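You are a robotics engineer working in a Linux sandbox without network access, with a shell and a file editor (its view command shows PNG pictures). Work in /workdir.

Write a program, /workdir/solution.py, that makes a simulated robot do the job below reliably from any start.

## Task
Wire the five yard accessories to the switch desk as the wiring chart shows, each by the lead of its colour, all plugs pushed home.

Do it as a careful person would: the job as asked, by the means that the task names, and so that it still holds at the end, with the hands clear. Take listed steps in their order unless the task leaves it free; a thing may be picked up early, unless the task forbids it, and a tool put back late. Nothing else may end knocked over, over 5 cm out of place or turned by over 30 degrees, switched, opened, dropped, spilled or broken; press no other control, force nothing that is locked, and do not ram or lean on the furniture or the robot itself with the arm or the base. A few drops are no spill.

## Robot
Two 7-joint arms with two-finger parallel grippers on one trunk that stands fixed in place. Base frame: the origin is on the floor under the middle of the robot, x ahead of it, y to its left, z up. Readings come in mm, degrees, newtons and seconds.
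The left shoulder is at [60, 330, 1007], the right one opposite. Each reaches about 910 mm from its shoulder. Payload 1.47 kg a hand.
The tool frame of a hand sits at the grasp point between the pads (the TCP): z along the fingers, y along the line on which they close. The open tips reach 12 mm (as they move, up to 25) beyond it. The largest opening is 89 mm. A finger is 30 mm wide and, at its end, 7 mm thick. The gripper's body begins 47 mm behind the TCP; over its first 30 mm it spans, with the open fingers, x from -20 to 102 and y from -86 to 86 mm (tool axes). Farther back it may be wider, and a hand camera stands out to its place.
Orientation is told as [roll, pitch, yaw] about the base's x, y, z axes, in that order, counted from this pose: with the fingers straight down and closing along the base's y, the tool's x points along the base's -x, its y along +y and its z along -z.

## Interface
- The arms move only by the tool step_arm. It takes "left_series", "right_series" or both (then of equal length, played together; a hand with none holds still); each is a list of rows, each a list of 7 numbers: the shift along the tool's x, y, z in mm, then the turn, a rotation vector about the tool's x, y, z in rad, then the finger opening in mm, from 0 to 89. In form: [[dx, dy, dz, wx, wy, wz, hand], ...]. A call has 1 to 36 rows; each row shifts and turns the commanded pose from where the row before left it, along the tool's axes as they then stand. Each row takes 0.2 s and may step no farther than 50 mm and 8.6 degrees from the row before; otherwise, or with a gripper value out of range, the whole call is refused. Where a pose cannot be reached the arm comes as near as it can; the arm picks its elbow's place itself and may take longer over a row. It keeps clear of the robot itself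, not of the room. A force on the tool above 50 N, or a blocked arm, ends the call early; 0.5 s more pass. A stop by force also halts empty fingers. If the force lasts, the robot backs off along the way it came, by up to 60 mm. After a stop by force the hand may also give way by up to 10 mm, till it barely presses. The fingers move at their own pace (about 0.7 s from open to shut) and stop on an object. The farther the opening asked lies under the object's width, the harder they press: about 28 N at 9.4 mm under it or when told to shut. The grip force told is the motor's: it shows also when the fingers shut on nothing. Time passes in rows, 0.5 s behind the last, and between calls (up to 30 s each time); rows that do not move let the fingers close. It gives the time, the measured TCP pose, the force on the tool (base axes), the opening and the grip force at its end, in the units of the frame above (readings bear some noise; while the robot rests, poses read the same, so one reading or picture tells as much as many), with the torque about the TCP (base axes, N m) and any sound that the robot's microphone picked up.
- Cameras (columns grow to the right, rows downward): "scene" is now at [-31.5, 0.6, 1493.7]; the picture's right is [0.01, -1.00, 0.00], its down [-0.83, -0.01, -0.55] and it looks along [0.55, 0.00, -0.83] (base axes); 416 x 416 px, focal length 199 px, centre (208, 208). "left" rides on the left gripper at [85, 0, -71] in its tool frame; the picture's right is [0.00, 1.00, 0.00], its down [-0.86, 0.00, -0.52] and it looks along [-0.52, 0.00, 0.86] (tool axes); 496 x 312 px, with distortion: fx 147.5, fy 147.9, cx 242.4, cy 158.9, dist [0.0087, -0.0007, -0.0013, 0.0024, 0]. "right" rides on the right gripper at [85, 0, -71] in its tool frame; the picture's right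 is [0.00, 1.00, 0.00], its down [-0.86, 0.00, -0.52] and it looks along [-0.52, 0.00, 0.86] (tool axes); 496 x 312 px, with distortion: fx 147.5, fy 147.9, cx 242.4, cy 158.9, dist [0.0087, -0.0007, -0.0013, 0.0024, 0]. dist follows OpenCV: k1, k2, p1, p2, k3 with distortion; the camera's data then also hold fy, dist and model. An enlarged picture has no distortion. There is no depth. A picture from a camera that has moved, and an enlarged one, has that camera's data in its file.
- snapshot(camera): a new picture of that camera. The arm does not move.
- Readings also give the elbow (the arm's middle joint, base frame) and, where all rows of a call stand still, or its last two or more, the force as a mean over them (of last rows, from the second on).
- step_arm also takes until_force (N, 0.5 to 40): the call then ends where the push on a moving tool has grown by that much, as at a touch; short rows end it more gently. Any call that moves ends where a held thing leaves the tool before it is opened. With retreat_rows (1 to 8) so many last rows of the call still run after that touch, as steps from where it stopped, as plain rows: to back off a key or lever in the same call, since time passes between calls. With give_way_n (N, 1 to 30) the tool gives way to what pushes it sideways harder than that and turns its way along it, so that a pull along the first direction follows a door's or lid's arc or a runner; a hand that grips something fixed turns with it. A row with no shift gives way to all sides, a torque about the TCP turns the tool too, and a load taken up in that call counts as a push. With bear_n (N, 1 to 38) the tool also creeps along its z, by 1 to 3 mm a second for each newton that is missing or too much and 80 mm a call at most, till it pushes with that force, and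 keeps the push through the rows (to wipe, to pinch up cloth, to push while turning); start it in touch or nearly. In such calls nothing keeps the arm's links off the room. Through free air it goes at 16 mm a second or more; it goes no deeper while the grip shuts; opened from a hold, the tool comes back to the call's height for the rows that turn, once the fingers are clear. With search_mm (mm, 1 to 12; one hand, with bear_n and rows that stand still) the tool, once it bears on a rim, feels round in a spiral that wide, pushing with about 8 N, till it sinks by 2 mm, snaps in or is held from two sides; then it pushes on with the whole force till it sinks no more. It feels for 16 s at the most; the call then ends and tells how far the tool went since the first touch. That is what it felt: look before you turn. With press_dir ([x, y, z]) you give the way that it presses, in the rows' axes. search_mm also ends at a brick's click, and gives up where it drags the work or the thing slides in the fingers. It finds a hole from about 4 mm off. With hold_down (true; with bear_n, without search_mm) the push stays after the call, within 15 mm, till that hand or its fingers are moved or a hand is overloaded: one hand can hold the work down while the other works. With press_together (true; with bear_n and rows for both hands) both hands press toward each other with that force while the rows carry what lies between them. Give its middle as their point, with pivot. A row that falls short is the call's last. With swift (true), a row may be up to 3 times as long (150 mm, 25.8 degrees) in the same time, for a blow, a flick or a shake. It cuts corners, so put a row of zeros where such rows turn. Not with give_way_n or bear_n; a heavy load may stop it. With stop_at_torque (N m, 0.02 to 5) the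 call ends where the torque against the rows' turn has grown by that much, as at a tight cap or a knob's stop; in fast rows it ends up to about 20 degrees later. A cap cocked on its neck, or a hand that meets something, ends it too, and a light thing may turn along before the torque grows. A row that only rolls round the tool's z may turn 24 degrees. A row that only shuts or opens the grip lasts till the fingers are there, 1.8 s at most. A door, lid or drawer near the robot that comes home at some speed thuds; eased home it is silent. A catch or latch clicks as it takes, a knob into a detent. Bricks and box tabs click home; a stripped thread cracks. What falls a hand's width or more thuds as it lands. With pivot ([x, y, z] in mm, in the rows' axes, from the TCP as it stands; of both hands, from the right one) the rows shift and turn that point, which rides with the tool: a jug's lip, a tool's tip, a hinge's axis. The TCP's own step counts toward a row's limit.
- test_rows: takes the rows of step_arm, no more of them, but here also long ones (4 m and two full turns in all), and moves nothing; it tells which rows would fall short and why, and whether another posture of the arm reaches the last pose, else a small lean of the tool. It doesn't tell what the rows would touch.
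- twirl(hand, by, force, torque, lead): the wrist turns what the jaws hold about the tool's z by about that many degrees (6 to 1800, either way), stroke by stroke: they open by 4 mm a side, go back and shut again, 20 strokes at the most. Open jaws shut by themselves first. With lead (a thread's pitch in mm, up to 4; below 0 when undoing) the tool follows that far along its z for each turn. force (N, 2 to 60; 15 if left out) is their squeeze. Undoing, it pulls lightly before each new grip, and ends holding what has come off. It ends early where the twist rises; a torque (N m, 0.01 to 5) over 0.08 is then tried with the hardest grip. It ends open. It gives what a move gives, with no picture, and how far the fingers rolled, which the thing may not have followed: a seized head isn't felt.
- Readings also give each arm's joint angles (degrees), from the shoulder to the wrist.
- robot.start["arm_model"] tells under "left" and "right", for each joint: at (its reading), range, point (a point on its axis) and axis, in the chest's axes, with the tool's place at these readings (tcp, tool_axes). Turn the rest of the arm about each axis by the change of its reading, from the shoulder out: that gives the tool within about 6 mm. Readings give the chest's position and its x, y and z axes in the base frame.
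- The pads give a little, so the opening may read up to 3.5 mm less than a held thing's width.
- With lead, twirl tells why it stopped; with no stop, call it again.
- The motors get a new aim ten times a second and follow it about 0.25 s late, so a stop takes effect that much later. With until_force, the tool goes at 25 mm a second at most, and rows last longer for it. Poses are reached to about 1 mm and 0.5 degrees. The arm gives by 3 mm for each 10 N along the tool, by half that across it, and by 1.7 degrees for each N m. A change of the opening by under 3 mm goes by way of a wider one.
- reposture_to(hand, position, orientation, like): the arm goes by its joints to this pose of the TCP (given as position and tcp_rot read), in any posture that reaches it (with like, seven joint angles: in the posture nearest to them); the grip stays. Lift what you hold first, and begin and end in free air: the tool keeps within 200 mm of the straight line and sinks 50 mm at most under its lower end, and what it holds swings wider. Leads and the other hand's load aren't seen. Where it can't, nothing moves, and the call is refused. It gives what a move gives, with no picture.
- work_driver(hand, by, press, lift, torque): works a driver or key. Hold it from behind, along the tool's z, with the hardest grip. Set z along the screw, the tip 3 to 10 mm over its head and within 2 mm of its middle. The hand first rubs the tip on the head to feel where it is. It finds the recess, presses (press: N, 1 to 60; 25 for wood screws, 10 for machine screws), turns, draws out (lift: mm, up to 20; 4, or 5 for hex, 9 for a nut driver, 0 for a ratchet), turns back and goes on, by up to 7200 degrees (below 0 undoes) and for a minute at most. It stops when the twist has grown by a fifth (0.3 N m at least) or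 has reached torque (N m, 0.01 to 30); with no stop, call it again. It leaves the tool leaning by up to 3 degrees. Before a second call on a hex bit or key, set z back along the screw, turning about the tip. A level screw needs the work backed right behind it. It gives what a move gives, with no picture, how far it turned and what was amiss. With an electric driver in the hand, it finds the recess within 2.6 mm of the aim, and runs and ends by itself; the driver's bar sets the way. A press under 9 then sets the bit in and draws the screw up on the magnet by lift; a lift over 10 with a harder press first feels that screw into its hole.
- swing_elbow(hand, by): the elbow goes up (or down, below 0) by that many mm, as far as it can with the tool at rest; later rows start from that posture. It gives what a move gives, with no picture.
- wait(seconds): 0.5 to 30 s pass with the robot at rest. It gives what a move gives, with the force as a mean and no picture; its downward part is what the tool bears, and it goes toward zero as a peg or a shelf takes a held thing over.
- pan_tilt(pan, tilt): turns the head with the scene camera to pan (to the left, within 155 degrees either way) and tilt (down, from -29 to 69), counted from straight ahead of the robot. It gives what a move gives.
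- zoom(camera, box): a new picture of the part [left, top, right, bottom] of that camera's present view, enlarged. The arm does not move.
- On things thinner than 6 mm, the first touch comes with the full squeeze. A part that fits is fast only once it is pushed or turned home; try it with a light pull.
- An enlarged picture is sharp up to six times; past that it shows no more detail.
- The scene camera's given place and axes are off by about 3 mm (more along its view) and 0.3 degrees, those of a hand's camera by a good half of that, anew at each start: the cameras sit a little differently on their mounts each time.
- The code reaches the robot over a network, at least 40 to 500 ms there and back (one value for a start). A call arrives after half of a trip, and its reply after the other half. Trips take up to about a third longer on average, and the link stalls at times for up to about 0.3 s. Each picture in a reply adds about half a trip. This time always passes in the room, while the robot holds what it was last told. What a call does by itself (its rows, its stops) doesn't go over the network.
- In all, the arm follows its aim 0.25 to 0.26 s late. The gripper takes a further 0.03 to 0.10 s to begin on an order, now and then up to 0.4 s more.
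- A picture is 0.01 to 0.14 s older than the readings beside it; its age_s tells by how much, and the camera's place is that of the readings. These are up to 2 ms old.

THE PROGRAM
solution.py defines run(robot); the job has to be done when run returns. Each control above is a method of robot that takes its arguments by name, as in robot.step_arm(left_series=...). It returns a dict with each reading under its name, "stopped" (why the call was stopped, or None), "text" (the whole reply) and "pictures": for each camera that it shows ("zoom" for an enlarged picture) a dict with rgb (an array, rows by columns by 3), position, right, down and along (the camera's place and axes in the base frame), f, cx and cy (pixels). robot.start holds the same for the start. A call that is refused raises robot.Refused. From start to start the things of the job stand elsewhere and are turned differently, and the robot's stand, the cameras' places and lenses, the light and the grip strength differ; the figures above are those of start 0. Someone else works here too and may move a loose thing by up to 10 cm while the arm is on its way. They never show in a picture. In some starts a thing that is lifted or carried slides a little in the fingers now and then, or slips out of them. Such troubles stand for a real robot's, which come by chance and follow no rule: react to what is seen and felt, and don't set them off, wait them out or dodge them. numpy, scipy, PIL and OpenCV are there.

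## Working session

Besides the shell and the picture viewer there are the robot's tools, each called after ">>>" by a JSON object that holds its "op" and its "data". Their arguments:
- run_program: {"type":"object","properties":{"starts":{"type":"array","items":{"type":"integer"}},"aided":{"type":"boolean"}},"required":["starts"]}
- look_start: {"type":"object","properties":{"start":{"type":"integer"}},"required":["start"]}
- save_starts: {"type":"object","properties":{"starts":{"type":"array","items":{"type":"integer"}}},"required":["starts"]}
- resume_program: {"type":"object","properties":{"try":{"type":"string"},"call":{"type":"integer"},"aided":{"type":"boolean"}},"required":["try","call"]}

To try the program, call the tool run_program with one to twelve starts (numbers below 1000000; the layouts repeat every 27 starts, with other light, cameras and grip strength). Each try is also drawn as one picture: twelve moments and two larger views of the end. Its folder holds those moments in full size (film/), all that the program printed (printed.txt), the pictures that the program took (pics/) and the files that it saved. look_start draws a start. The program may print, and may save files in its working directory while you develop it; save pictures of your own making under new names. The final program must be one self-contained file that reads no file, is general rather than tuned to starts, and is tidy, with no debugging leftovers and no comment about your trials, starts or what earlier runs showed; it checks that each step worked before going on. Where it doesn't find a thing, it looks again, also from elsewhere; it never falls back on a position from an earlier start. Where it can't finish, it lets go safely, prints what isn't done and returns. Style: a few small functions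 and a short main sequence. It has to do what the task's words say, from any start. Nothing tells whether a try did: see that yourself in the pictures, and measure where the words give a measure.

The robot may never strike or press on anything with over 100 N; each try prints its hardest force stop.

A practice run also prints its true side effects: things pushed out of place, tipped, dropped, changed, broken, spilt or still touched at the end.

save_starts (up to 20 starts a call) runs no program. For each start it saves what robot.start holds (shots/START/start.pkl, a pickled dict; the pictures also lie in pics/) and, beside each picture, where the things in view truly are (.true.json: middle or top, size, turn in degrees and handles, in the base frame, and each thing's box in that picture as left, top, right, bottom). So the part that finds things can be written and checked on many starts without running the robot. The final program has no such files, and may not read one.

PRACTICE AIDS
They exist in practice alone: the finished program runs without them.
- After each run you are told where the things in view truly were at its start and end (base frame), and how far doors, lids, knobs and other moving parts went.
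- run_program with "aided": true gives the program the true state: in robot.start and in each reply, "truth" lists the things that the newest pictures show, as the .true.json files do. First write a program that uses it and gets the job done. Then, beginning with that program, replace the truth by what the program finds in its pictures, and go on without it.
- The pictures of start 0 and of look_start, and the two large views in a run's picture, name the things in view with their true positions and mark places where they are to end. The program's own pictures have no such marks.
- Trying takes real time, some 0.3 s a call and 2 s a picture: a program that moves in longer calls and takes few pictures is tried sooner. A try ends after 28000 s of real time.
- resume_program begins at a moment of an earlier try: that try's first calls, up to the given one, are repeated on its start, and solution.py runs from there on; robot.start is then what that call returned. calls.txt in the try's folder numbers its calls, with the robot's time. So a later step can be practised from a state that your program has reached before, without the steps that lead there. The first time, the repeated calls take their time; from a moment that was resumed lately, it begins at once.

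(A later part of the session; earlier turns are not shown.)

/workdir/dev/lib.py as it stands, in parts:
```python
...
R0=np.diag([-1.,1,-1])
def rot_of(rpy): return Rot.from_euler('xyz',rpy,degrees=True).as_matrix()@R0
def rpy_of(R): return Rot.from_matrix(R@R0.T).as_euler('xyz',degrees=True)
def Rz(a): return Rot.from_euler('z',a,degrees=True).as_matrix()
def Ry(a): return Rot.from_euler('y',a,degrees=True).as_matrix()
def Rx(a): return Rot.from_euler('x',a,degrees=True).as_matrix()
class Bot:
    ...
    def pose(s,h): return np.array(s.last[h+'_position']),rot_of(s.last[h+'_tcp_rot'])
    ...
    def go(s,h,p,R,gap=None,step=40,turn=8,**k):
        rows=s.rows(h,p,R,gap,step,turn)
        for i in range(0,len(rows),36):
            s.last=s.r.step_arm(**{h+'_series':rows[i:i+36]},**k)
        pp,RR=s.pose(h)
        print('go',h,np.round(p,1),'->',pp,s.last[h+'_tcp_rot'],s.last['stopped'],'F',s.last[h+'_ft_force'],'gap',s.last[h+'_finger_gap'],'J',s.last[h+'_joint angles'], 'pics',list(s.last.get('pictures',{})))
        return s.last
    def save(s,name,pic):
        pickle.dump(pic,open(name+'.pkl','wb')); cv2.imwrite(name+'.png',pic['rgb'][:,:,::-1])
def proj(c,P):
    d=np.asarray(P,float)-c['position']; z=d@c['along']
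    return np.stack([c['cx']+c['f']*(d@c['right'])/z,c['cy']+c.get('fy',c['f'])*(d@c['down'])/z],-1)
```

View /workdir/dev/m.png

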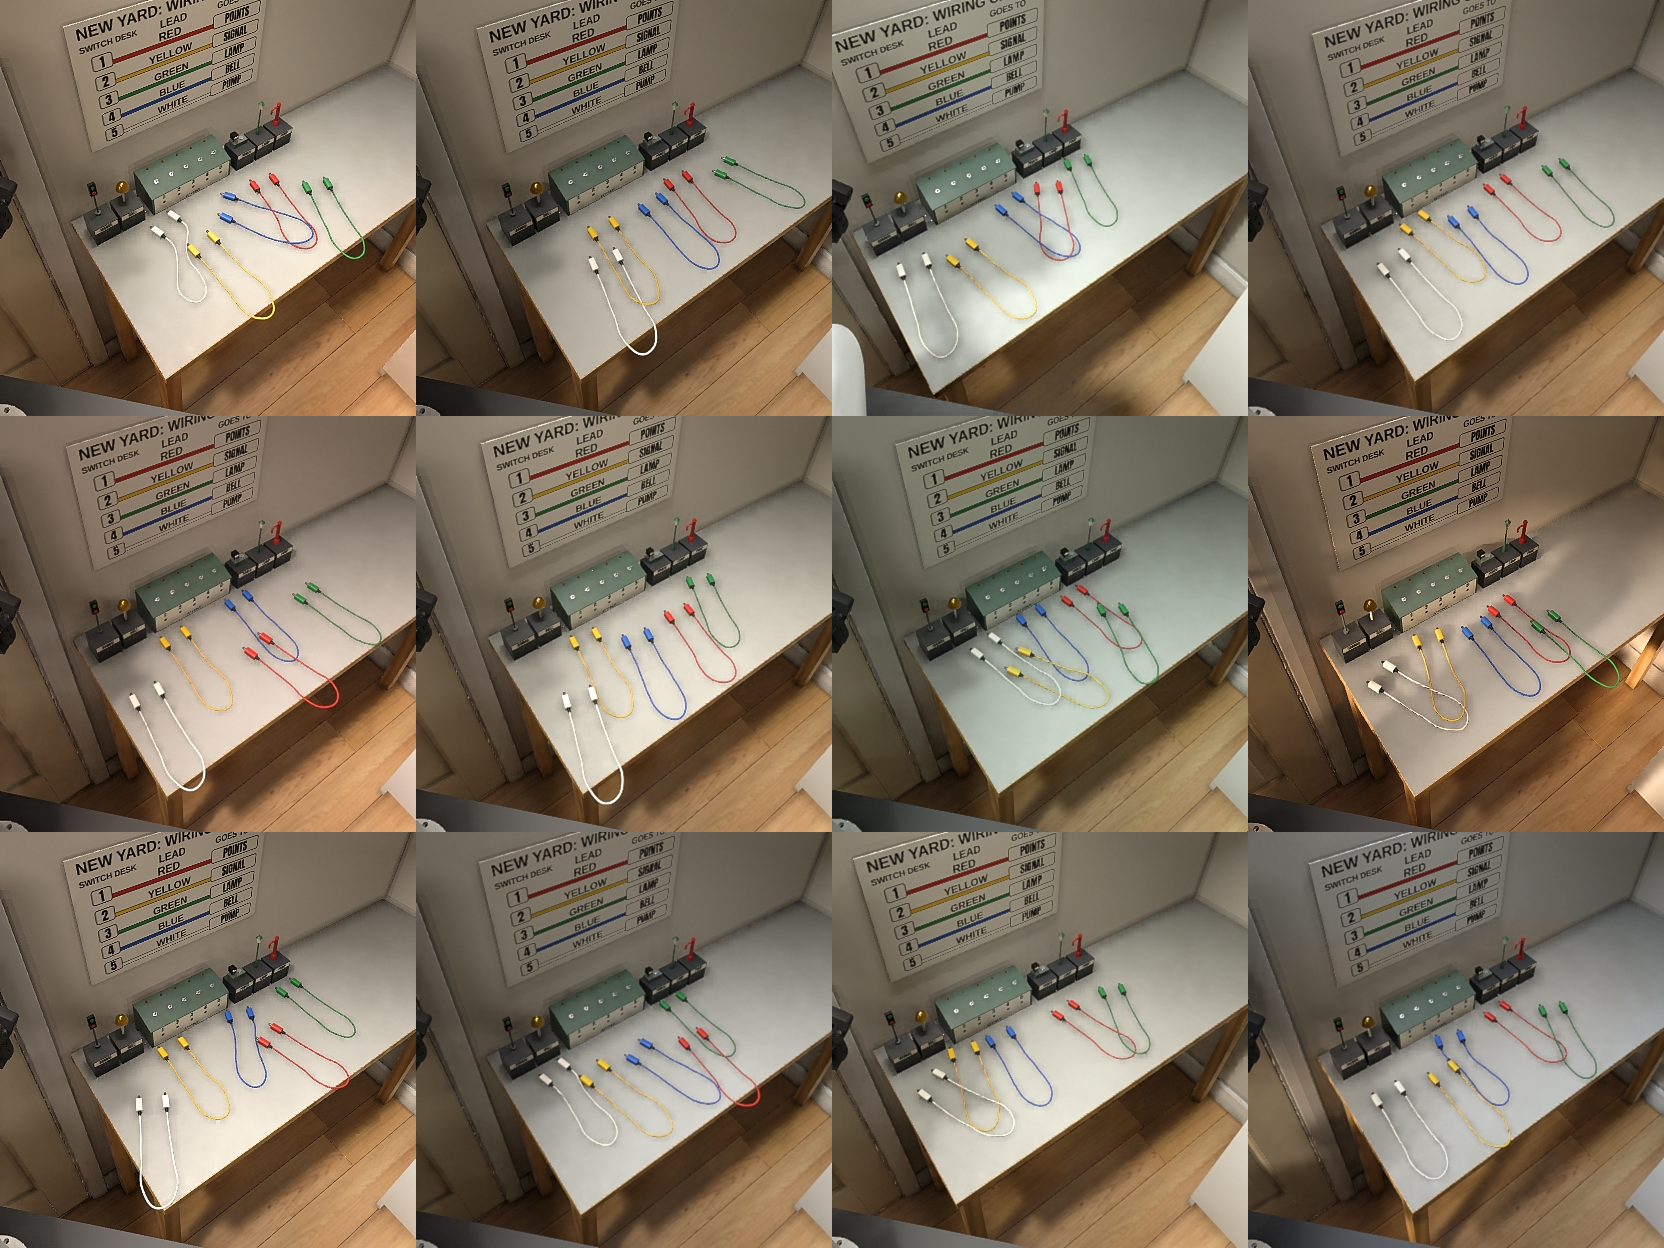

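View /workdir/dev/m2.png

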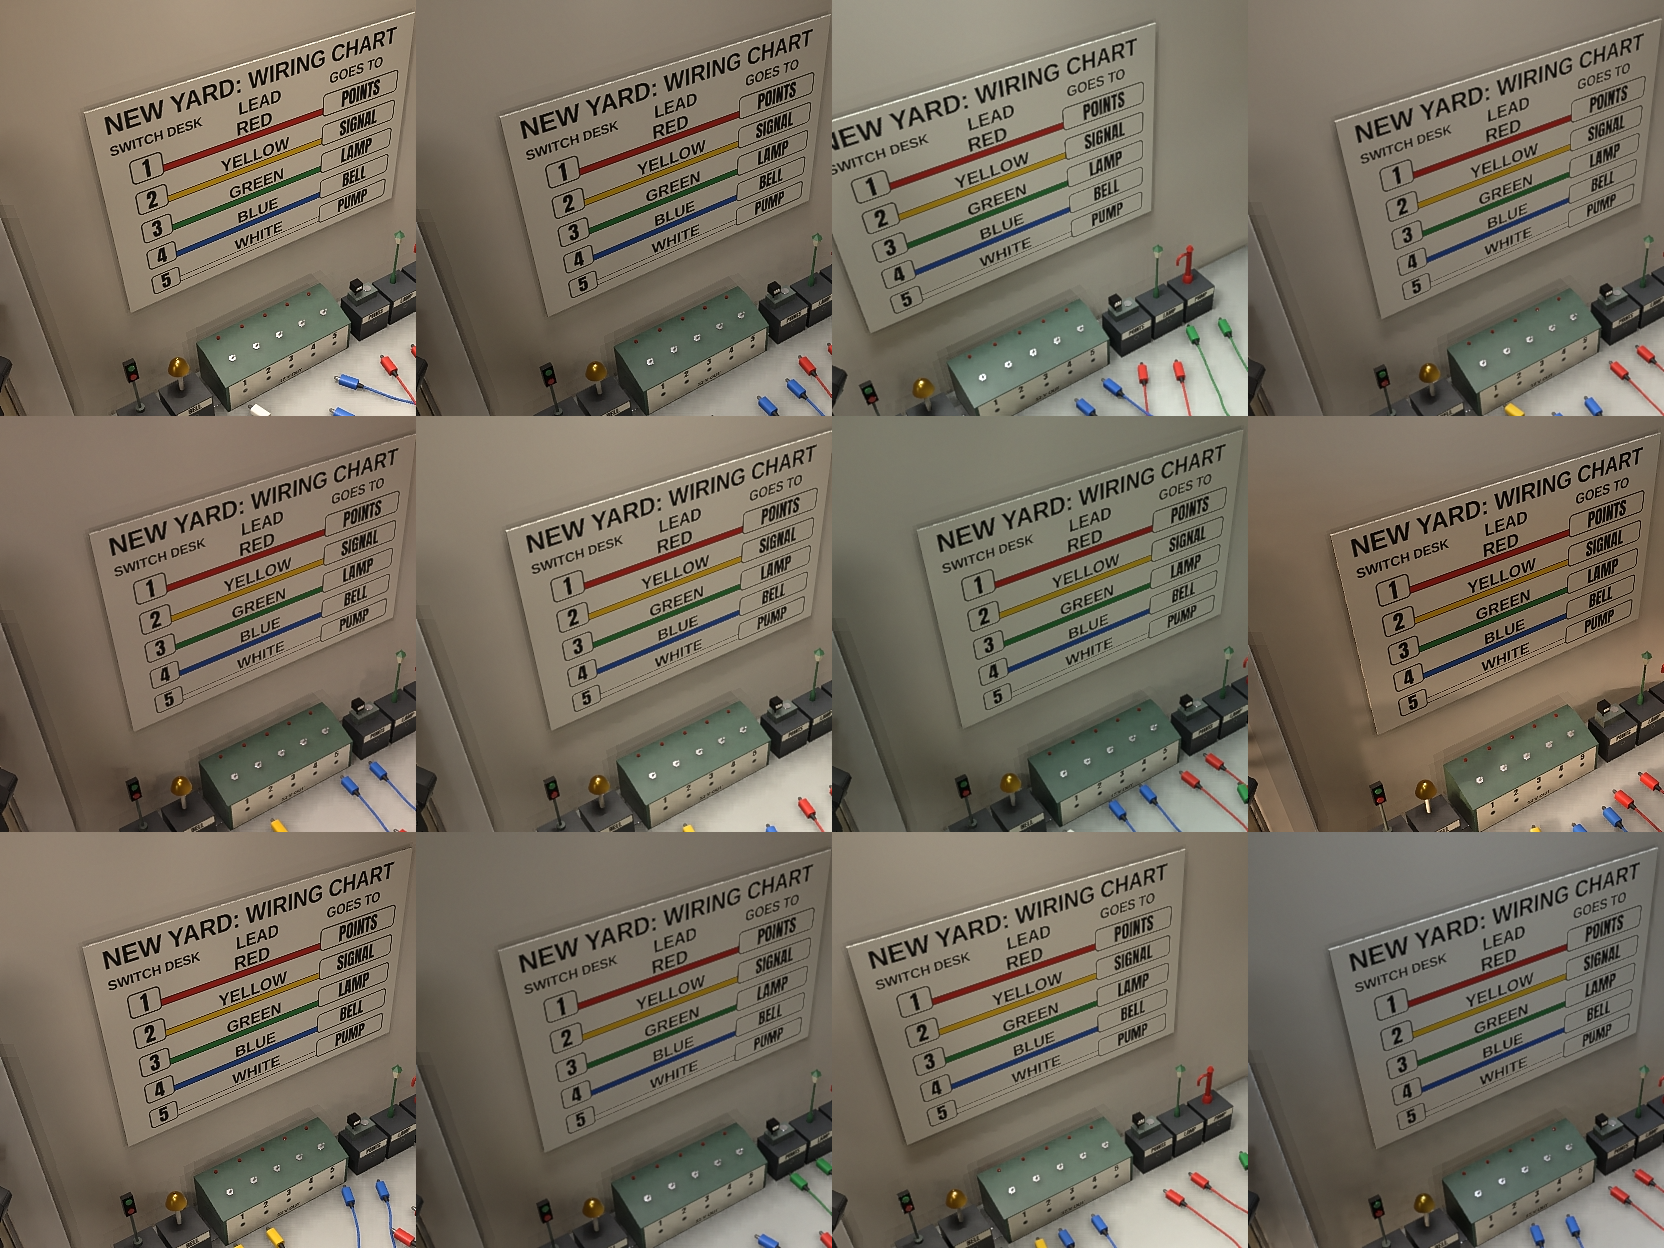

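```bash
cd /workdir; cat >> dev/lib.py <<'E'
def ray(c,uv):
    uv=np.asarray(uv,float)
    if c.get('dist') is not None:
        K=np.array([[c['f'],0,c['cx']],[0,c['fy'],c['cy']],[0,0,1]])
        xy=cv2.undistortPoints(uv.reshape(-1,1,2),K,np.array(c['dist'],float)).reshape(uv.shape)
    else: xy=(uv-[c['cx'],c['cy']])/c['f']
    return xy[...,:1]*c['right']+xy[...,1:]*c['down']+c['along']
def hit(c,uv,p0,n):
    d=ray(c,uv); n=np.asarray(n,float)
    return c['position']+d*(((np.asarray(p0)-c['position'])@n)/(d@n))[...,None]
def tool(yaw,tilt,roll=0): return Rz(yaw)@Rx(roll)@Ry(-tilt)@R0
def zoom_at(b,cam,c,P,k):
    u,v=proj(c,P); H,W=c['rgb'].shape[:2]; w,h=W/k/2,H/k/2
    u=min(max(u,w),W-w); v=min(max(v,h),H-h)
    return b.r.zoom(camera=cam,box=[int(round(x)) for x in(u-w,v-h,u+w,v+h)])['pictures']['zoom']
def handcam(b,h):
    p,R=b.pose(h); c=dict(b.r.start['pictures'][h]); R0_=rot_of(b.r.start[h+'_tcp_rot']); p0=np.array(b.r.start[h+'_position'])
    for k in('right','down','along'): c[k]=R@R0_.T@c[k]
    c['position']=p+R@R0_.T@(c['position']-p0)
    return c
E
cat > dev/kin.py <<'E'
import numpy as np,pickle
from scipy.spatial.transform import Rotation as Rot
from scipy.optimize import least_squares
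M=pickle.load(open('/workdir/shots/0/start.pkl','rb'))['arm_model']
def fk(h,q):
    m=M[h]; R=np.eye(3); t=np.zeros(3); pts=[]
    for i in range(7):
        p=np.array(m['point'][i]); a=np.array(m['axis'][i]); pts.append(R@p+t+[0,0,1007])
        Ri=Rot.from_rotvec(a*np.radians(q[i]-m['at'][i])).as_matrix()
        t=R@(p-Ri@p)+t; R=R@Ri
    return R@np.array(m['tcp'])+t+[0,0,1007],R@np.array(m['tool_axes']).T,pts
def ik(h,p,R,q0=None):
    m=M[h]; lo,hi=np.array(m['range']).T; q0=np.array(m['at'] if q0 is None else q0)
    def f(q):
        pp,RR,_=fk(h,q); return np.r_[pp-p,300*Rot.from_matrix(RR@R.T).as_rotvec(),0.003*(q-q0)]
    r=least_squares(f,q0,bounds=(lo,hi)); return r.x,np.linalg.norm(r.fun[:6])
E
cd dev; python3 - <<'E'
from lib import *; from kin import *
np.set_printoptions(suppress=True,precision=1,linewidth=200)
c=pickle.load(open('../runs/003_start0/desk.pkl','rb'))
n=np.array([1,1,0])/2**.5; s=np.array([1,-1,0])/2**.5
g=lambda x,y,ox,oy:[(x-ox)/1.4,(y-oy)/1.4]
A=hit(c,g(835,1047,583,583),[0,0,740],[0,0,1]);B=hit(c,g(1128,908,583,583),[0,0,740],[0,0,1])
print(A,B,A@n,B@n,A@s,B@s)
for uv in [(874,1000),(931,973),(987,947),(1041,922),(1093,898),(654,1101),(754,1055),(835,991)]:
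    P=hit(c,g(*uv,583,583),A,n); print(P,P@s)
c=pickle.load(open('../runs/003_start0/r.pkl','rb'))
for uv in [(1394,1006),(1494,961),(1569,926),(1644,893)]:
    P=hit(c,g(*uv,1165,583),A,n); print(P,P@s)
for uv in [(1456,1003),(1536,967),(1611,933),(1675,906)]:
    P=hit(c,g(*uv,1165,583),[0,0,740],[0,0,1]); print(P,P@n,P@s)
for name,off in(('std',(0,0)),('3',(-35,106)),('12',(0,70))):
  for S in (130,280,430,630):
    out=[]
    for h in('left','right'):
      for t in(0,10,20,30):
        P=n*(A@n-20)+s*S+[*off,785]
        q,e=ik(h,P,tool(45,t)); out.append(f'{h[0]}{t}:{e:3.0f}/{q[3]:3.0f}')
    print(name,S,P,' '.join(out))
E
```

```text
[517.6 198.  740. ] [665.3  53.  740. ] 506.00146612036946 507.8854797798281 225.99551920316176 432.9279643266765
[535.9 179.7 766.7] 251.86649751165214
[562.5 153.1 767.5] 289.4815125673338
[589.4 126.2 767.9] 327.47081679547813
[616.   99.6 768.2] 365.12406129046974
[642.3  73.3 768.4] 402.37539624322176
[439.8 275.8 766.4] 115.99622002828116
[482.2 233.4 766.6] 175.9935407878823
[518.6 197.  790.3] 227.3658368841826
[643.4  72.2 767.7] 403.8530078045576
[696.3  19.3 767. ] 478.66538411339894
[737.7 -22.1 767.7] 537.2543592412933
[781.2 -65.6 766.4] 598.7467064942864
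[680.7  37.4 740. ] 507.74599951919356 454.89619332966095
[724.1  -7.2 740. ] 506.9762702147908 517.089441072542
[766.8 -50.6 740. ] 506.3992346201643 577.9618339374916
[802.6 -89.2 740. ] 504.4600958899408 630.6105807887415
std 130 [435.6 251.7 785. ] l0:  0/147 l10:  0/151 l20:  0/152 l30:  0/151 r0:  0/ 59 r10:  0/ 78 r20:  0/ 91 r30:  0/100
std 280 [541.6 145.7 785. ] l0:  0/117 l10:  0/122 l20:  0/124 l30:  0/126 r0:  0/ 67 r10:  0/ 84 r20:  0/ 96 r30:  0/105
std 430 [647.7  39.6 785. ] l0:  0/ 76 l10:  0/ 81 l20:  0/ 85 l30:  0/ 87 r0:  0/ 56 r10:  0/ 75 r20:  0/ 89 r30:  0/ 98
std 630 [ 789.1 -101.8  785. ] l0: 96/ 23 l10: 89/ 23 l20: 84/ 23 l30: 80/ 23 r0: 67/ 54 r10: 47/ 60 r20: 32/ 67 r30: 21/ 73
3 130 [400.6 357.7 785. ] l0:  0/155 l10:  0/160 l20:  0/161 l30:  0/161 r0: 33/ 23 r10:  3/ 23 r20:  0/ 59 r30:  0/ 74
3 280 [506.6 251.7 785. ] l0:  0/132 l10:  0/137 l20:  0/141 l30:  0/144 r0:  7/ 23 r10:  0/ 60 r20:  0/ 77 r30:  0/ 88
3 430 [612.7 145.6 785. ] l0:  0/100 l10:  0/105 l20:  0/109 l30:  0/112 r0:  5/ 23 r10:  0/ 61 r20:  0/ 78 r30:  0/ 89
3 630 [754.1   4.2 785. ] l0: 33/ 23 l10: 22/ 23 l20: 14/ 23 l30:  8/ 23 r0: 52/ 42 r10: 27/ 48 r20:  7/ 56 r30:  0/ 68
12 130 [435.6 321.7 785. ] l0:  0/148 l10:  0/154 l20:  0/155 l30:  0/154 r0: 21/ 23 r10:  0/ 46 r20:  0/ 68 r30:  0/ 80
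12 280 [541.6 215.7 785. ] l0:  0/122 l10:  0/128 l20:  0/131 l30:  0/134 r0:  3/ 23 r10:  0/ 63 r20:  0/ 79 r30:  0/ 90
12 430 [647.7 109.6 785. ] l0:  0/ 86 l10:  0/ 92 l20:  0/ 96 l30:  0/ 99 r0:  9/ 27 r10:  0/ 58 r20:  0/ 76 r30:  0/ 87
12 630 [789.1 -31.8 785. ] l0: 70/ 23 l10: 60/ 23 l20: 52/ 23 l30: 47/ 23 r0: 73/ 51 r10: 47/ 50 r20: 28/ 57 r30: 14/ 63
```

```bash
cd /workdir/dev; python3 - <<'E'
from lib import *; from kin import *
np.set_printoptions(suppress=True,precision=0,linewidth=200)
n=np.array([1,1,0])/2**.5; s=np.array([1,-1,0])/2**.5
rng=np.random.default_rng(0)
for name,off in(('std',(0,0)),('12',(0,70))):
  for S in (116,327,478,598):
    for h,t,roll in(('left',0,0),('left',15,0),('left',0,30),('left',0,45),('right',0,0),('right',15,0),('right',20,0),('right',20,-20)):
        P=n*(506-20)+s*S+[*off,767]
        R=tool(45,t,-roll); P=P-19*R[:,2]
        q,e=ik(h,P,R); 
        q0=np.array(M[h]['at']); q0[6]=150; q0[0]=30
        q2,e2=ik(h,P,R,q0)
        print(name,S,h,t,roll,q,round(e),'|',q2,round(e2))
E
```

```text
std 116 left 0 0 [  49.    3.  -38.  149.    4.   28. -127.] 0 | [ 95.  97. -97. 142.  90. 101. 175.] 24
std 116 left 15 0 [ 51.   0. -38. 154. -36.  21. -88.] 0 | [  3.  22.  27. 128. 136. -36. 110.] 0
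std 116 left 0 30 [  90.  -25.  -96.  168.    2.   -9. -147.] 0 | [ 32.  -1. -22. 157.  94.  16. 144.] 0
std 116 left 0 45 [  88.  -46. -109.  171.   -3.  -22. -165.] 0 | [ 27.   1. -28. 160. 113.  34. 116.] 0
std 116 right 0 0 [  59.   59.   -1.   57.    1.   64. -167.] 0 | [ 82.  70. -52.  55.  50.  74. 175.] 0
std 116 right 15 0 [  59.   46.   -0.   85.   -6.   34. -161.] 0 | [ 85.  53. -35.  84.  35.  40. 175.] 0
std 116 right 20 0 [  60.   44.   -1.   92.  -10.   26. -158.] 0 | [ 86.  50. -32.  90.  34.  30. 175.] 0
std 116 right 20 -20 [  36.   46.   23.   96.    3.   18. -175.] 0 | [ 48.  43.   9.  95.  26.  20. 169.] 0
std 327 left 0 0 [  43.   33.  -22.  106.   17.   44. -123.] 0 | [ 83.  71. -80. 118.  90.  73. 175.] 117
std 327 left 15 0 [  54.   32.  -29.  113.    0.   35. -105.] 0 | [ 13.  62.  39.  65. 126. -67. 104.] 0
std 327 left 0 30 [   8.   25.   19.  127.   64.    3. -175.] 0 | [ 39.  25. -14. 124.  82.  15. 175.] 0
std 327 left 0 45 [ -5.  34.  12. 135. -44. -32. -86.] 0 | [ 47.  26. -27. 127. 123.  29. 136.] 0
std 327 right 0 0 [  28.   56.   21.   66.  -20.   62. -175.] 0 | [ 44.  54.  -6.  66.   5.  60. 173.] 0
std 327 right 15 0 [  28.   44.   15.   91.  -16.   32. -175.] 0 | [ 44.  43.  -4.  91.   8.  31. 170.] 0
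std 327 right 20 0 [  28.   42.   13.   97.  -15.   23. -175.] 0 | [ 43.  41.  -3.  97.   9.  22. 169.] 0
std 327 right 20 -20 [  -4.   58.   49.   93.  -29.   31. -175.] 0 | [ 29.  43.   8.  92.  33.  32. 147.] 0
std 478 left 0 0 [  34.   62.  -14.   53.   13.   66. -113.] 0 | [ 68.  59. -56. 101.  90.  48. 175.] 178
std 478 left 15 0 [  44.   58.  -21.   64.    4.   57. -104.] 0 | [ 67.  53. -41. 104.  90.  17. 175.] 173
std 478 left 0 30 [  27.   43.    1.   97.   36.   14. -140.] 0 | [ 45.  45. -19.  98.  90.  19. 175.] 46
std 478 left 0 45 [  -2.   50.   29.  108.   -9.  -13. -116.] 0 | [ 40.  44. -14.  96. 107.  18. 159.] 0
std 478 right 0 0 [   3.   88.   92.   47.  -90.   92. -175.] 2 | [ 31.  63.  -6.  50.   6.  67. 161.] 0
std 478 right 15 0 [  -4.   59.   45.   79.  -46.   45. -175.] 0 | [ 29.  48.  -3.  81.  11.  37. 155.] 0
std 478 right 20 0 [  -4.   55.   41.   85.  -43.   35. -175.] 0 | [ 27.  46.  -0.  88.  13.  28. 152.] 0
std 478 right 20 -20 [ -21.   90.   85.   73.  -71.   64. -175.] 0 | [ 18.  52.   6.  76.  31.  45. 139.] 0
std 598 left 0 0 [  30.   79.    0.   23.   -0.   70. -105.] 72 | [ 56.  61. -39.  84.  90.  33. 175.] 229
std 598 left 15 0 [  37.   80.  -15.   23.   -0.   68. -100.] 60 | [ 59.  61. -34.  85.  90.  15. 175.] 222
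std 598 left 0 30 [  31.   67.   -5.   54.   22.   32. -121.] 0 | [ 40.  58. -12.  76.  90.  15. 175.] 95
std 598 left 0 45 [  19.   63.   17.   72.   21.    4. -135.] 0 | [ 36.  61.  -6.  69.  90.  12. 175.] 28
std 598 right 0 0 [ 172.  -87.  -92.   53.  -90.   86. -175.] 52 | [ 20.  78.  -0.  23.   0.  77. 155.] 20
std 598 right 15 0 [ 162.  -88.  -93.   65.  -90.   71. -175.] 23 | [ 19.  59.  -2.  60.  12.  47. 146.] 0
std 598 right 20 0 [ 158.  -89.  -95.   69.  -90.   65. -175.] 15 | [ 17.  56.   0.  69.  14.  38. 142.] 0
std 598 right 20 -20 [ 157. -101.  -77.   66.  -90.   75. -175.] 51 | [  9.  70.   7.  43.  24.  63. 139.] 0
12 116 left 0 0 [  43.    2.  -43.  150.    3.   28. -137.] 0 | [ 90.  61. -89. 144.  73.  66. 175.] 0
12 116 left 15 0 [ 43.  -2. -43. 157. -41.  18. -96.] 0 | [ -8.  18.  27. 132. 136. -31. 100.] 0
12 116 left 0 30 [  74.  -28.  -96.  165.   -6.    1. -154.] 0 | [ 25.  -1. -30. 157.  80.  22. 144.] 0
12 116 left 0 45 [  70.  -47. -108.  167.  -12.   -6. -168.] 0 | [ 19.   3. -36. 158.  97.  40. 119.] 0
12 116 right 0 0 [  61.   78.   -0.   23.    0.   76. -164.] 24 | [ 82.  88. -89.  39.  90.  88. 175.] 35
12 116 right 15 0 [  63.   60.   -2.   59.   -4.   46. -160.] 0 | [ 90.  78. -65.  55.  66.  62. 175.] 0
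12 116 right 20 0 [  64.   56.   -2.   69.   -8.   36. -157.] 0 | [ 91.  69. -51.  66.  54.  47. 175.] 0
12 116 right 20 -20 [  48.   55.   14.   77.    8.   26. -174.] 0 | [ 59.  54.   0.  76.  28.  29. 175.] 0
12 327 left 0 0 [  38.   29.  -24.  112.   17.   42. -131.] 0 | [ 79.  80. -88. 117.  90.  85. 175.] 85
12 327 left 15 0 [  50.   28.  -31.  120.   -0.   30. -112.] 0 | [ 88.  68. -77. 126.  90.  52. 175.] 91
12 327 left 0 30 [ -17.   25.   35.  132.   53.    2. -175.] 0 | [ 31.  22. -15. 128.  82.  19. 167.] 0
12 327 left 0 45 [ 129.  -48. -120.  143.    9.  -20. -157.] 0 | [ 36.  23. -26. 131. 115.  33. 133.] 0
12 327 right 0 0 [  40.   79.   27.   23.  -27.   81. -175.] 2 | [ 50.  79. -25.  23.  25.  80. 175.] 2
12 327 right 15 0 [  39.   52.    8.   75.  -10.   39. -175.] 0 | [ 50.  52.  -8.  75.   9.  39. 175.] 0
12 327 right 20 0 [  40.   49.    6.   82.   -9.   29. -175.] 0 | [ 49.  49.  -6.  82.   8.  29. 175.] 0
12 327 right 20 -20 [  10.   61.   42.   80.  -22.   33. -175.] 0 | [ 35.  51.   8.  79.  27.  34. 157.] 0
12 478 left 0 0 [  33.   53.  -16.   69.   15.   60. -120.] 0 | [ 69.  68. -70. 101.  90.  63. 175.] 152
12 478 left 15 0 [  43.   50.  -23.   79.    4.   48. -109.] 0 | [ 73.  61. -59. 107.  90.  35. 175.] 149
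12 478 left 0 30 [  23.   39.    0.  103.   48.   15. -156.] 0 | [ 50.  44. -33. 103.  90.  30. 175.] 29
12 478 left 0 45 [ -17.   50.   36.  114.  -15.  -13. -120.] 0 | [ 35.  40. -16. 104. 107.  24. 153.] 0
12 478 right 0 0 [  16.   88.   90.   33.  -90.   90. -175.] 19 | [ 33.  78.  -0.  23.   0.  78. 168.] 14
12 478 right 15 0 [  10.   64.   39.   65.  -40.   49. -175.] 0 | [ 34.  56.  -3.  67.   9.  43. 162.] 0
12 478 right 20 0 [   9.   59.   34.   74.  -36.   38. -175.] 0 | [ 34.  53.  -2.  75.  10.  33. 160.] 0
12 478 right 20 -20 [  -8.   87.   79.   62.  -64.   60. -175.] 0 | [ 23.  58.   6.  65.  27.  47. 148.] 0
12 598 left 0 0 [  26.   78.    0.   23.   -0.   73. -109.] 46 | [ 58.  64. -52.  87.  90.  46. 175.] 205
12 598 left 15 0 [  33.   80.  -15.   23.   -0.   70. -104.] 31 | [ 62.  63. -47.  90.  90.  26. 175.] 198
12 598 left 0 30 [  26.   58.   -3.   69.   29.   27. -132.] 0 | [ 41.  55. -21.  82.  90.  23. 175.] 76
12 598 left 0 45 [   5.   60.   27.   83.   15.    0. -139.] 0 | [ 34.  57. -12.  77.  90.  20. 175.] 10
12 598 right 0 0 [   2.   87.   87.   44.  -90.   85. -175.] 58 | [ 24.  78.  -0.  23.   0.  74. 159.] 40
12 598 right 15 0 [  -6.   89.   87.   54.  -90.   72. -175.] 21 | [ 24.  69.  -2.  44.   9.  54. 154.] 0
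12 598 right 20 0 [ -10.   90.   86.   58.  -90.   66. -175.] 11 | [ 23.  62.  -1.  57.  12.  42. 150.] 0
12 598 right 20 -20 [ 167. -100.  -76.   58.  -90.   73. -175.] 45 | [ 11.  82.  27.  23.   0.  67. 152.] 4
```

```bash
cd /workdir; cat dev/lib.py > solution.py; cat >> solution.py <<'E'
N=np.array([1,1,0])/2**.5; S=np.array([1,-1,0])/2**.5; Z=np.array([0,0,1.])
def run(robot):
    b=Bot(robot); h='left'
    b.go('right',[300,-400,1100],R0)
    b.go(h,N*430+S*300+Z*900,tool(45,0),gap=22)
    for s_ in (116,176,252,327,403,478):
        b.go(h,N*445+S*s_+Z*800,tool(45,0),gap=60)
        c=handcam(b,h)
        b.save(f's{s_}',zoom_at(b,h,c,N*506+S*s_+Z*767,4))
    b.save('w',robot.snapshot(camera=h)['pictures'][h])
    b.go(h,N*470+S*200+Z*800,tool(45,0),gap=22)
    for g in (40,22,13,0):
        b.go(h,N*470+S*200+Z*775,tool(45,0),gap=g)
        b.go(h,N*470+S*200+Z*775,tool(45,0),gap=g)
        b.last=robot.step_arm(left_series=[[0,0,1,0,0,0,g]]*30,until_force=3)
        print(g,b.last['left_position'],b.last['left_ft_force'],b.last['left_finger_gap'],b.last['stopped'])
    b.go(h,N*470+S*200+Z*800,tool(45,0),gap=22)
    P=np.array([463,123,746.]); R=tool(33,0)
    b.go(h,P+Z*60,R,gap=40)
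    b.save('p1',zoom_at(b,h,handcam(b,h),P,5))
    b.go(h,P+Z*60+R[:,0]*-80,R,gap=40)
    b.save('p2',zoom_at(b,h,handcam(b,h),P,2.5))
E
sed -i "s/print('go',h.*/open('log.txt','a').write(f\"go {h} {np.round(p,1)} -> {pp} {s.last[h+'_tcp_rot']} {s.last['stopped']} F {s.last[h+'_ft_force']} gap {s.last[h+'_finger_gap']} J {s.last[h+'_joint angles']}\\\\n\")/" dev/lib.py solution.py; grep -n log.txt solution.py
```

```text
30:        open('log.txt','a').write(f"go {h} {np.round(p,1)} -> {pp} {s.last[h+'_tcp_rot']} {s.last['stopped']} F {s.last[h+'_ft_force']} gap {s.last[h+'_finger_gap']} J {s.last[h+'_joint angles']}\n")
```

>>> {"op": "run_program", "data": {"starts": [0]}}

```text
start 0: the program ran to its end; ended at 40 s after 33 calls; force stops 0; side effects: none; picture: runs/005_start0/film.png
truly, at the start (base frame, mm): red lead middle [537.0, -117.0, 743.0]; red plug middle [598.0, -21.0, 746.0], turned 134.0 degrees; red plug middle [634.0, -58.0, 746.0], turned 134.0 degrees; yellow lead middle [384.0, 41.0, 743.0]; yellow plug middle [463.0, 123.0, 746.0], turned 123.0 degrees; yellow plug middle [491.0, 79.0, 746.0], turned 123.0 degrees; green lead middle [617.0, -238.0, 743.0]; green plug middle [649.0, -129.0, 746.0], turned 151.0 degrees; green plug middle [694.0, -155.0, 746.0], turned 151.0 degrees; blue lead middle [527.0, -4.0, 743.0]; blue plug middle [611.0, 73.0, 746.0], turned 119.0 degrees; blue plug middle [636.0, 27.0, 746.0], turned 119.0 degrees; white lead middle [321.0, 93.0, 743.0]; white plug middle [369.0, 197.0, 746.0], turned 142.0 degrees; white plug middle [410.0, 165.0, 746.0], turned 142.0 degrees; door lever middle [361.0, 519.0, 1021.0], turned to -0.0 degrees (shut 0.0, open 40.0)
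truly, at the end (base frame, mm): red lead middle [537.0, -117.0, 743.0]; red plug middle [598.0, -21.0, 746.0], turned 134.0 degrees; red plug middle [634.0, -58.0, 746.0], turned 134.0 degrees; yellow lead middle [384.0, 41.0, 743.0]; yellow plug middle [463.0, 123.0, 746.0], turned 123.0 degrees; yellow plug middle [491.0, 79.0, 746.0], turned 123.0 degrees; green lead middle [617.0, -238.0, 743.0]; green plug middle [649.0, -129.0, 746.0], turned 151.0 degrees; green plug middle [694.0, -155.0, 746.0], turned 151.0 degrees; blue lead middle [527.0, -4.0, 743.0]; blue plug middle [611.0, 73.0, 746.0], turned 119.0 degrees; blue plug middle [636.0, 27.0, 746.0], turned 119.0 degrees; white lead middle [321.0, 93.0, 743.0]; white plug middle [369.0, 197.0, 746.0], turned 142.0 degrees; white plug middle [410.0, 165.0, 746.0], turned 142.0 degrees
truly, parts that move: door lever turns from 0 (shut) to 40 (open) degrees: -0 at the start, -0 to -0 on the way, -0 at the end
40 [474.5, 191.8, 764.3] [0.1, 0.4, 0.4] 40.4 stopped in row 14 (left hand): the force on the tool changed by as much as was asked; the commanded pose now lies on the row's line, as far along as the tool got
22 [473.4, 190.8, 765.3] [0.3, -0.1, 0.8] 22.2 stopped in row 12 (left hand): the force on the tool changed by as much as was asked; the commanded pose now lies on the row's line, as far along as the tool got
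13 [473.4, 190.7, 765.3] [0.1, 0.1, -0.4] 13.1 stopped in row 14 (left hand): the force on the tool changed by as much as was asked; the commanded pose now lies on the row's line, as far along as the tool got
0 [474.0, 189.9, 764.4] [0.1, 0.2, 0.6] 0.1 stopped in row 12 (left hand): the force on the tool changed by as much as was asked; the commanded pose now lies on the row's line, as far along as the tool got
```

```bash
cd /workdir/runs/005_start0; cut -c1-200 log.txt | head -12; python3 -c "
import cv2,numpy as np
f=lambda n: cv2.imread(n+'.png')
m=np.vstack([np.hstack([f(n) for n in r]) for r in (['s116','s176','s252'],['s327','s403','s478'],['w','p1','p2'])])
cv2.imwrite('../../dev/m.png',m)
"
```

```text
go right [ 300 -400 1100] -> [ 299.7 -399.4 1101.2] [0.0, 0.0, 0.0] None F [-0.6, 0.9, -0.5] gap 89.0 J [43.6, -57.2, -30.3, 129.1, -25.8, 102.9, -160.1]
go left [516.2  91.9 900. ] -> [516.7  92.  899.2] [0.3, -0.1, 45.0] None F [0.6, 0.4, 1.4] gap 22.4 J [55.9, 14.6, -30.3, 112.4, 8.6, 55.4, -113.6]
go left [396.7 232.6 800. ] -> [395.9 228.3 800.1] [-0.2, 0.2, 44.9] None F [0.1, -0.2, 0.5] gap 60.4 J [50.5, -4.3, -34.5, 153.1, -4.3, 30.5, -115.3]
go left [439.1 190.2 800. ] -> [440.1 192.7 800.7] [-0.1, 0.3, 44.9] None F [0.2, -0.5, 0.3] gap 60.4 J [52.3, 6.0, -32.0, 142.3, 6.3, 32.8, -120.0]
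go left [492.9 136.5 800. ] -> [493.3 136.1 800.9] [0.0, -0.4, 45.3] None F [0.9, 0.7, 0.6] gap 60.4 J [55.4, 18.5, -31.4, 127.0, 14.9, 37.9, -121.1]
go left [545.9  83.4 800. ] -> [545.2  86.  801. ] [0.2, -0.1, 44.9] None F [1.3, 0.0, -0.1] gap 60.4 J [51.6, 29.4, -27.0, 110.0, 18.2, 44.9, -120.6]
go left [599.6  29.7 800. ] -> [597.6  27.5 801.1] [-0.2, 0.3, 44.9] None F [-0.1, -0.2, 1.1] gap 60.4 J [48.7, 41.8, -24.9, 89.3, 20.8, 53.4, -118.2]
go left [652.7 -23.3 800. ] -> [653.5 -23.7 799.6] [0.2, -0.1, 44.9] None F [0.0, 1.0, -0.2] gap 60.4 J [42.5, 58.6, -21.9, 58.6, 20.2, 66.4, -112.8]
go left [473.8 190.9 800. ] -> [473.3 193.3 795.9] [-0.3, -0.2, 45.4] None F [-0.3, -0.4, 0.6] gap 22.2 J [52.5, 12.6, -33.5, 135.9, 12.5, 33.7, -125.5]
go left [473.8 190.9 775. ] -> [473.7 189.5 774.4] [0.2, 0.2, 44.8] None F [0.4, -0.6, 0.0] gap 40.4 J [50.7, 16.6, -30.9, 135.2, 16.3, 31.7, -128.4]
go left [473.8 190.9 775. ] -> [473.5 191.6 774.7] [0.0, 0.0, 44.9] None F [0.9, 0.3, 0.0] gap 40.4 J [50.5, 16.3, -31.0, 135.6, 16.3, 31.3, -128.5]
go left [473.8 190.9 775. ] -> [473.5 190.9 774.6] [0.2, 0.2, 44.9] None F [-0.1, 0.3, -0.2] gap 22.2 J [50.1, 16.5, -30.5, 135.3, 16.1, 31.7, -128.3]
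```

View /workdir/dev/m.png

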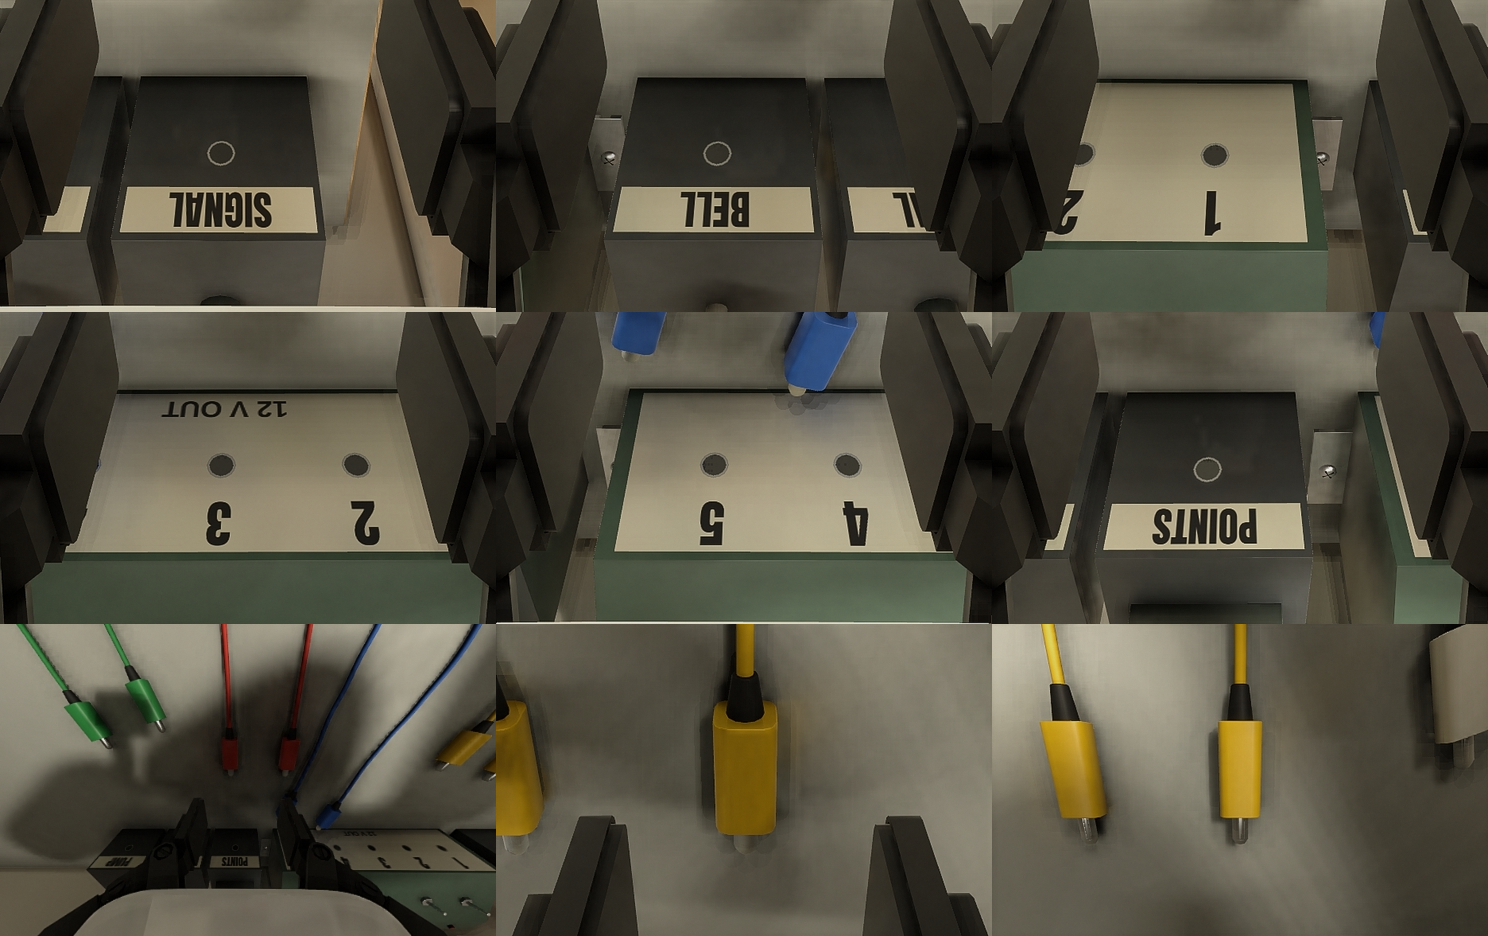

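```bash
cd /workdir/dev; python3 - <<'E'
from lib import *
np.set_printoptions(suppress=True,precision=1,linewidth=200)
N=np.array([1,1,0])/2**.5; S=np.array([1,-1,0])/2**.5; Z=np.array([0,0,1.]); B=np.array([N,S,Z])
L=lambda n:pickle.load(open(f'../runs/005_start0/{n}.pkl','rb'))
c=L('p2'); a=np.array([np.cos(np.radians(33)),np.sin(np.radians(33)),0]); P=np.array([463,123,746.]); bb=np.cross(Z,a)
for nm,uv,z in [('rear l',(1220,721),752),('rear r',(1262,721),752),('front l',(1220,818),752),('front r',(1260,818),752),('tip',(1240,843),746.5),('pin l',(1233,828),746.5),('pin r',(1248,828),746.5),('boot',(1240,684),746.5),('cab l',(1235,650),743),('cab r',(1247,650),743)]:
    Q=hit(c,[uv[0]-992,uv[1]-624],Z*z,Z)-P; print(nm,round(Q@a,1),round(Q@bb,1))
for n,ox,oy,pts in [('s116',0,0,[(221,153),(220,76),(208,153),(234,153),(140,77),(306,77),(123,186),(317,186),(220,232),(220,240)]),('s176',496,0,[(717,153),(717,78)]),('s252',992,0,[(1214,155),(1214,80),(1308,81),(1293,84),(1214,242),(1214,250)]),('s327',0,312,[(221,465),(355,465),(221,389)]),('s403',496,312,[(714,465),(847,465),(714,389),(630,389)]),('s478',992,312,[(1207,469),(1207,392)])]:
    c=L(n); n0=hit(c,[pts[1 if n not in('s327','s403') else 2][0]-ox,pts[1 if n not in('s327','s403') else 2][1]-oy],Z*740,Z)@N
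    print(n,round(n0,1),[(B@hit(c,[u-ox,v-oy],N*n0,N))[1:] for u,v in pts])
import glob
for s in (0,1,2,3):
    d=pickle.load(open(f'../shots/{s}/start.pkl','rb'))
    for h in('left','right'):
        c=d['pictures'][h]; R=rot_of(d[h+'_tcp_rot']); print(s,h,R.T@(c['position']-d[h+'_position']),np.round(R.T@c['along']*1000),c['f'],c['cx'],c['cy'],c['rgb'].shape)
E
cd ..; cat dev/lib.py > solution.py; cat >> solution.py <<'E'
N=np.array([1,1,0])/2**.5; S=np.array([1,-1,0])/2**.5; Z=np.array([0,0,1.]); B=np.array([N,S,Z])
np.set_printoptions(suppress=True,precision=1,linewidth=200)
def run(robot):
    b=Bot(robot); h='left'
    b.pose=lambda h:b.cmd[h]
    def go(p,R,**k):
        b.go(h,p,R,**k); b.cmd[h]=(np.array(p),R)
        o=[np.array(b.last[h+'_position'])-p]
        for i in range(2):
            b.last=robot.wait(seconds=.5); o.append(np.array(b.last[h+'_position'])-p)
        print(B@p,*[B@x for x in o],np.array(b.last[h+'_tcp_rot'])-rpy_of(R),b.last['t'])
    go(N*430+S*300+Z*900,tool(45,0),gap=22)
    for s_ in (116,176,252,478,252):
        go(N*445+S*s_+Z*800,tool(45,0))
    for d in [N,N,N,-N,-N,S*.5,S*.5,S*.5,-S*.5,-S*.5,Z*.5,Z*.5,-Z*.5,-Z*.5,Z*0,Z*0]:
        go(b.cmd[h][0]+d,tool(45,0))
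    go(N*445+S*400+Z*800,tool(45,0),step=10)
    go(N*445+S*600+Z*800,tool(45,0,-30),step=20)
    print(b.last['text'])
E
```

```text
rear l -14.7 -5.5
rear r -14.7 6.3
front l 10.8 -6.2
front r 10.8 6.5
tip 19.6 0.2
pin l 14.8 -2.2
pin r 14.8 2.8
boot -23.7 0.1
cab l -31.6 -1.3
cab r -31.6 2.1
s116 505.1 [array([122.3, 767.1]), array([123.4, 740. ]), array([125.9, 767.1]), array([118.7, 767.1]), array([148.8, 740.4]), array([ 96.1, 740.3]), array([148. , 776.8]), array([ 96.7, 776.7]), array([122. , 788.7]), array([121.9, 790.6])]
s176 505.6 [array([182.3, 766.8]), array([183.5, 740. ])]
s252 505.4 [array([258.9, 766.8]), array([259.9, 740. ]), array([230.1, 740.2]), array([234.9, 741.4]), array([258. , 790.7]), array([257.9, 792.6])]
s327 505.3 [array([334.4, 767.1]), array([297.4, 767.2]), array([335.9, 740. ])]
s403 505.7 [array([410.3, 767. ]), array([373.1, 766.9]), array([411.5, 740. ]), array([438.4, 740.1])]
s478 505.3 [array([486.6, 767. ]), array([487.7, 740. ])]
0 left [ 85.8  -0.1 -69.7] [-517.   -1.  856.] 147.5 242.4 158.9 (312, 496, 3)
0 right [ 85.3  -0.1 -71.8] [-517.   -1.  856.] 147.5 242.4 158.9 (312, 496, 3)
1 left [ 85.4   0.3 -69.9] [-517.    1.  856.] 147.5 242.4 158.9 (312, 496, 3)
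1 right [ 85.5   0.1 -71.5] [-517.    1.  856.] 147.5 242.4 158.9 (312, 496, 3)
2 left [ 85.8   0.  -69.7] [-519.    0.  855.] 147.5 242.4 158.9 (312, 496, 3)
2 right [ 85.1  -0.5 -71.8] [-519.   -0.  855.] 147.5 242.4 158.9 (312, 496, 3)
3 left [ 84.4  -0.2 -69.7] [-518.    0.  856.] 147.5 242.4 158.9 (312, 496, 3)
3 right [ 84.8   0.  -71.7] [-518.    0.  855.] 147.5 242.4 158.9 (312, 496, 3)
```

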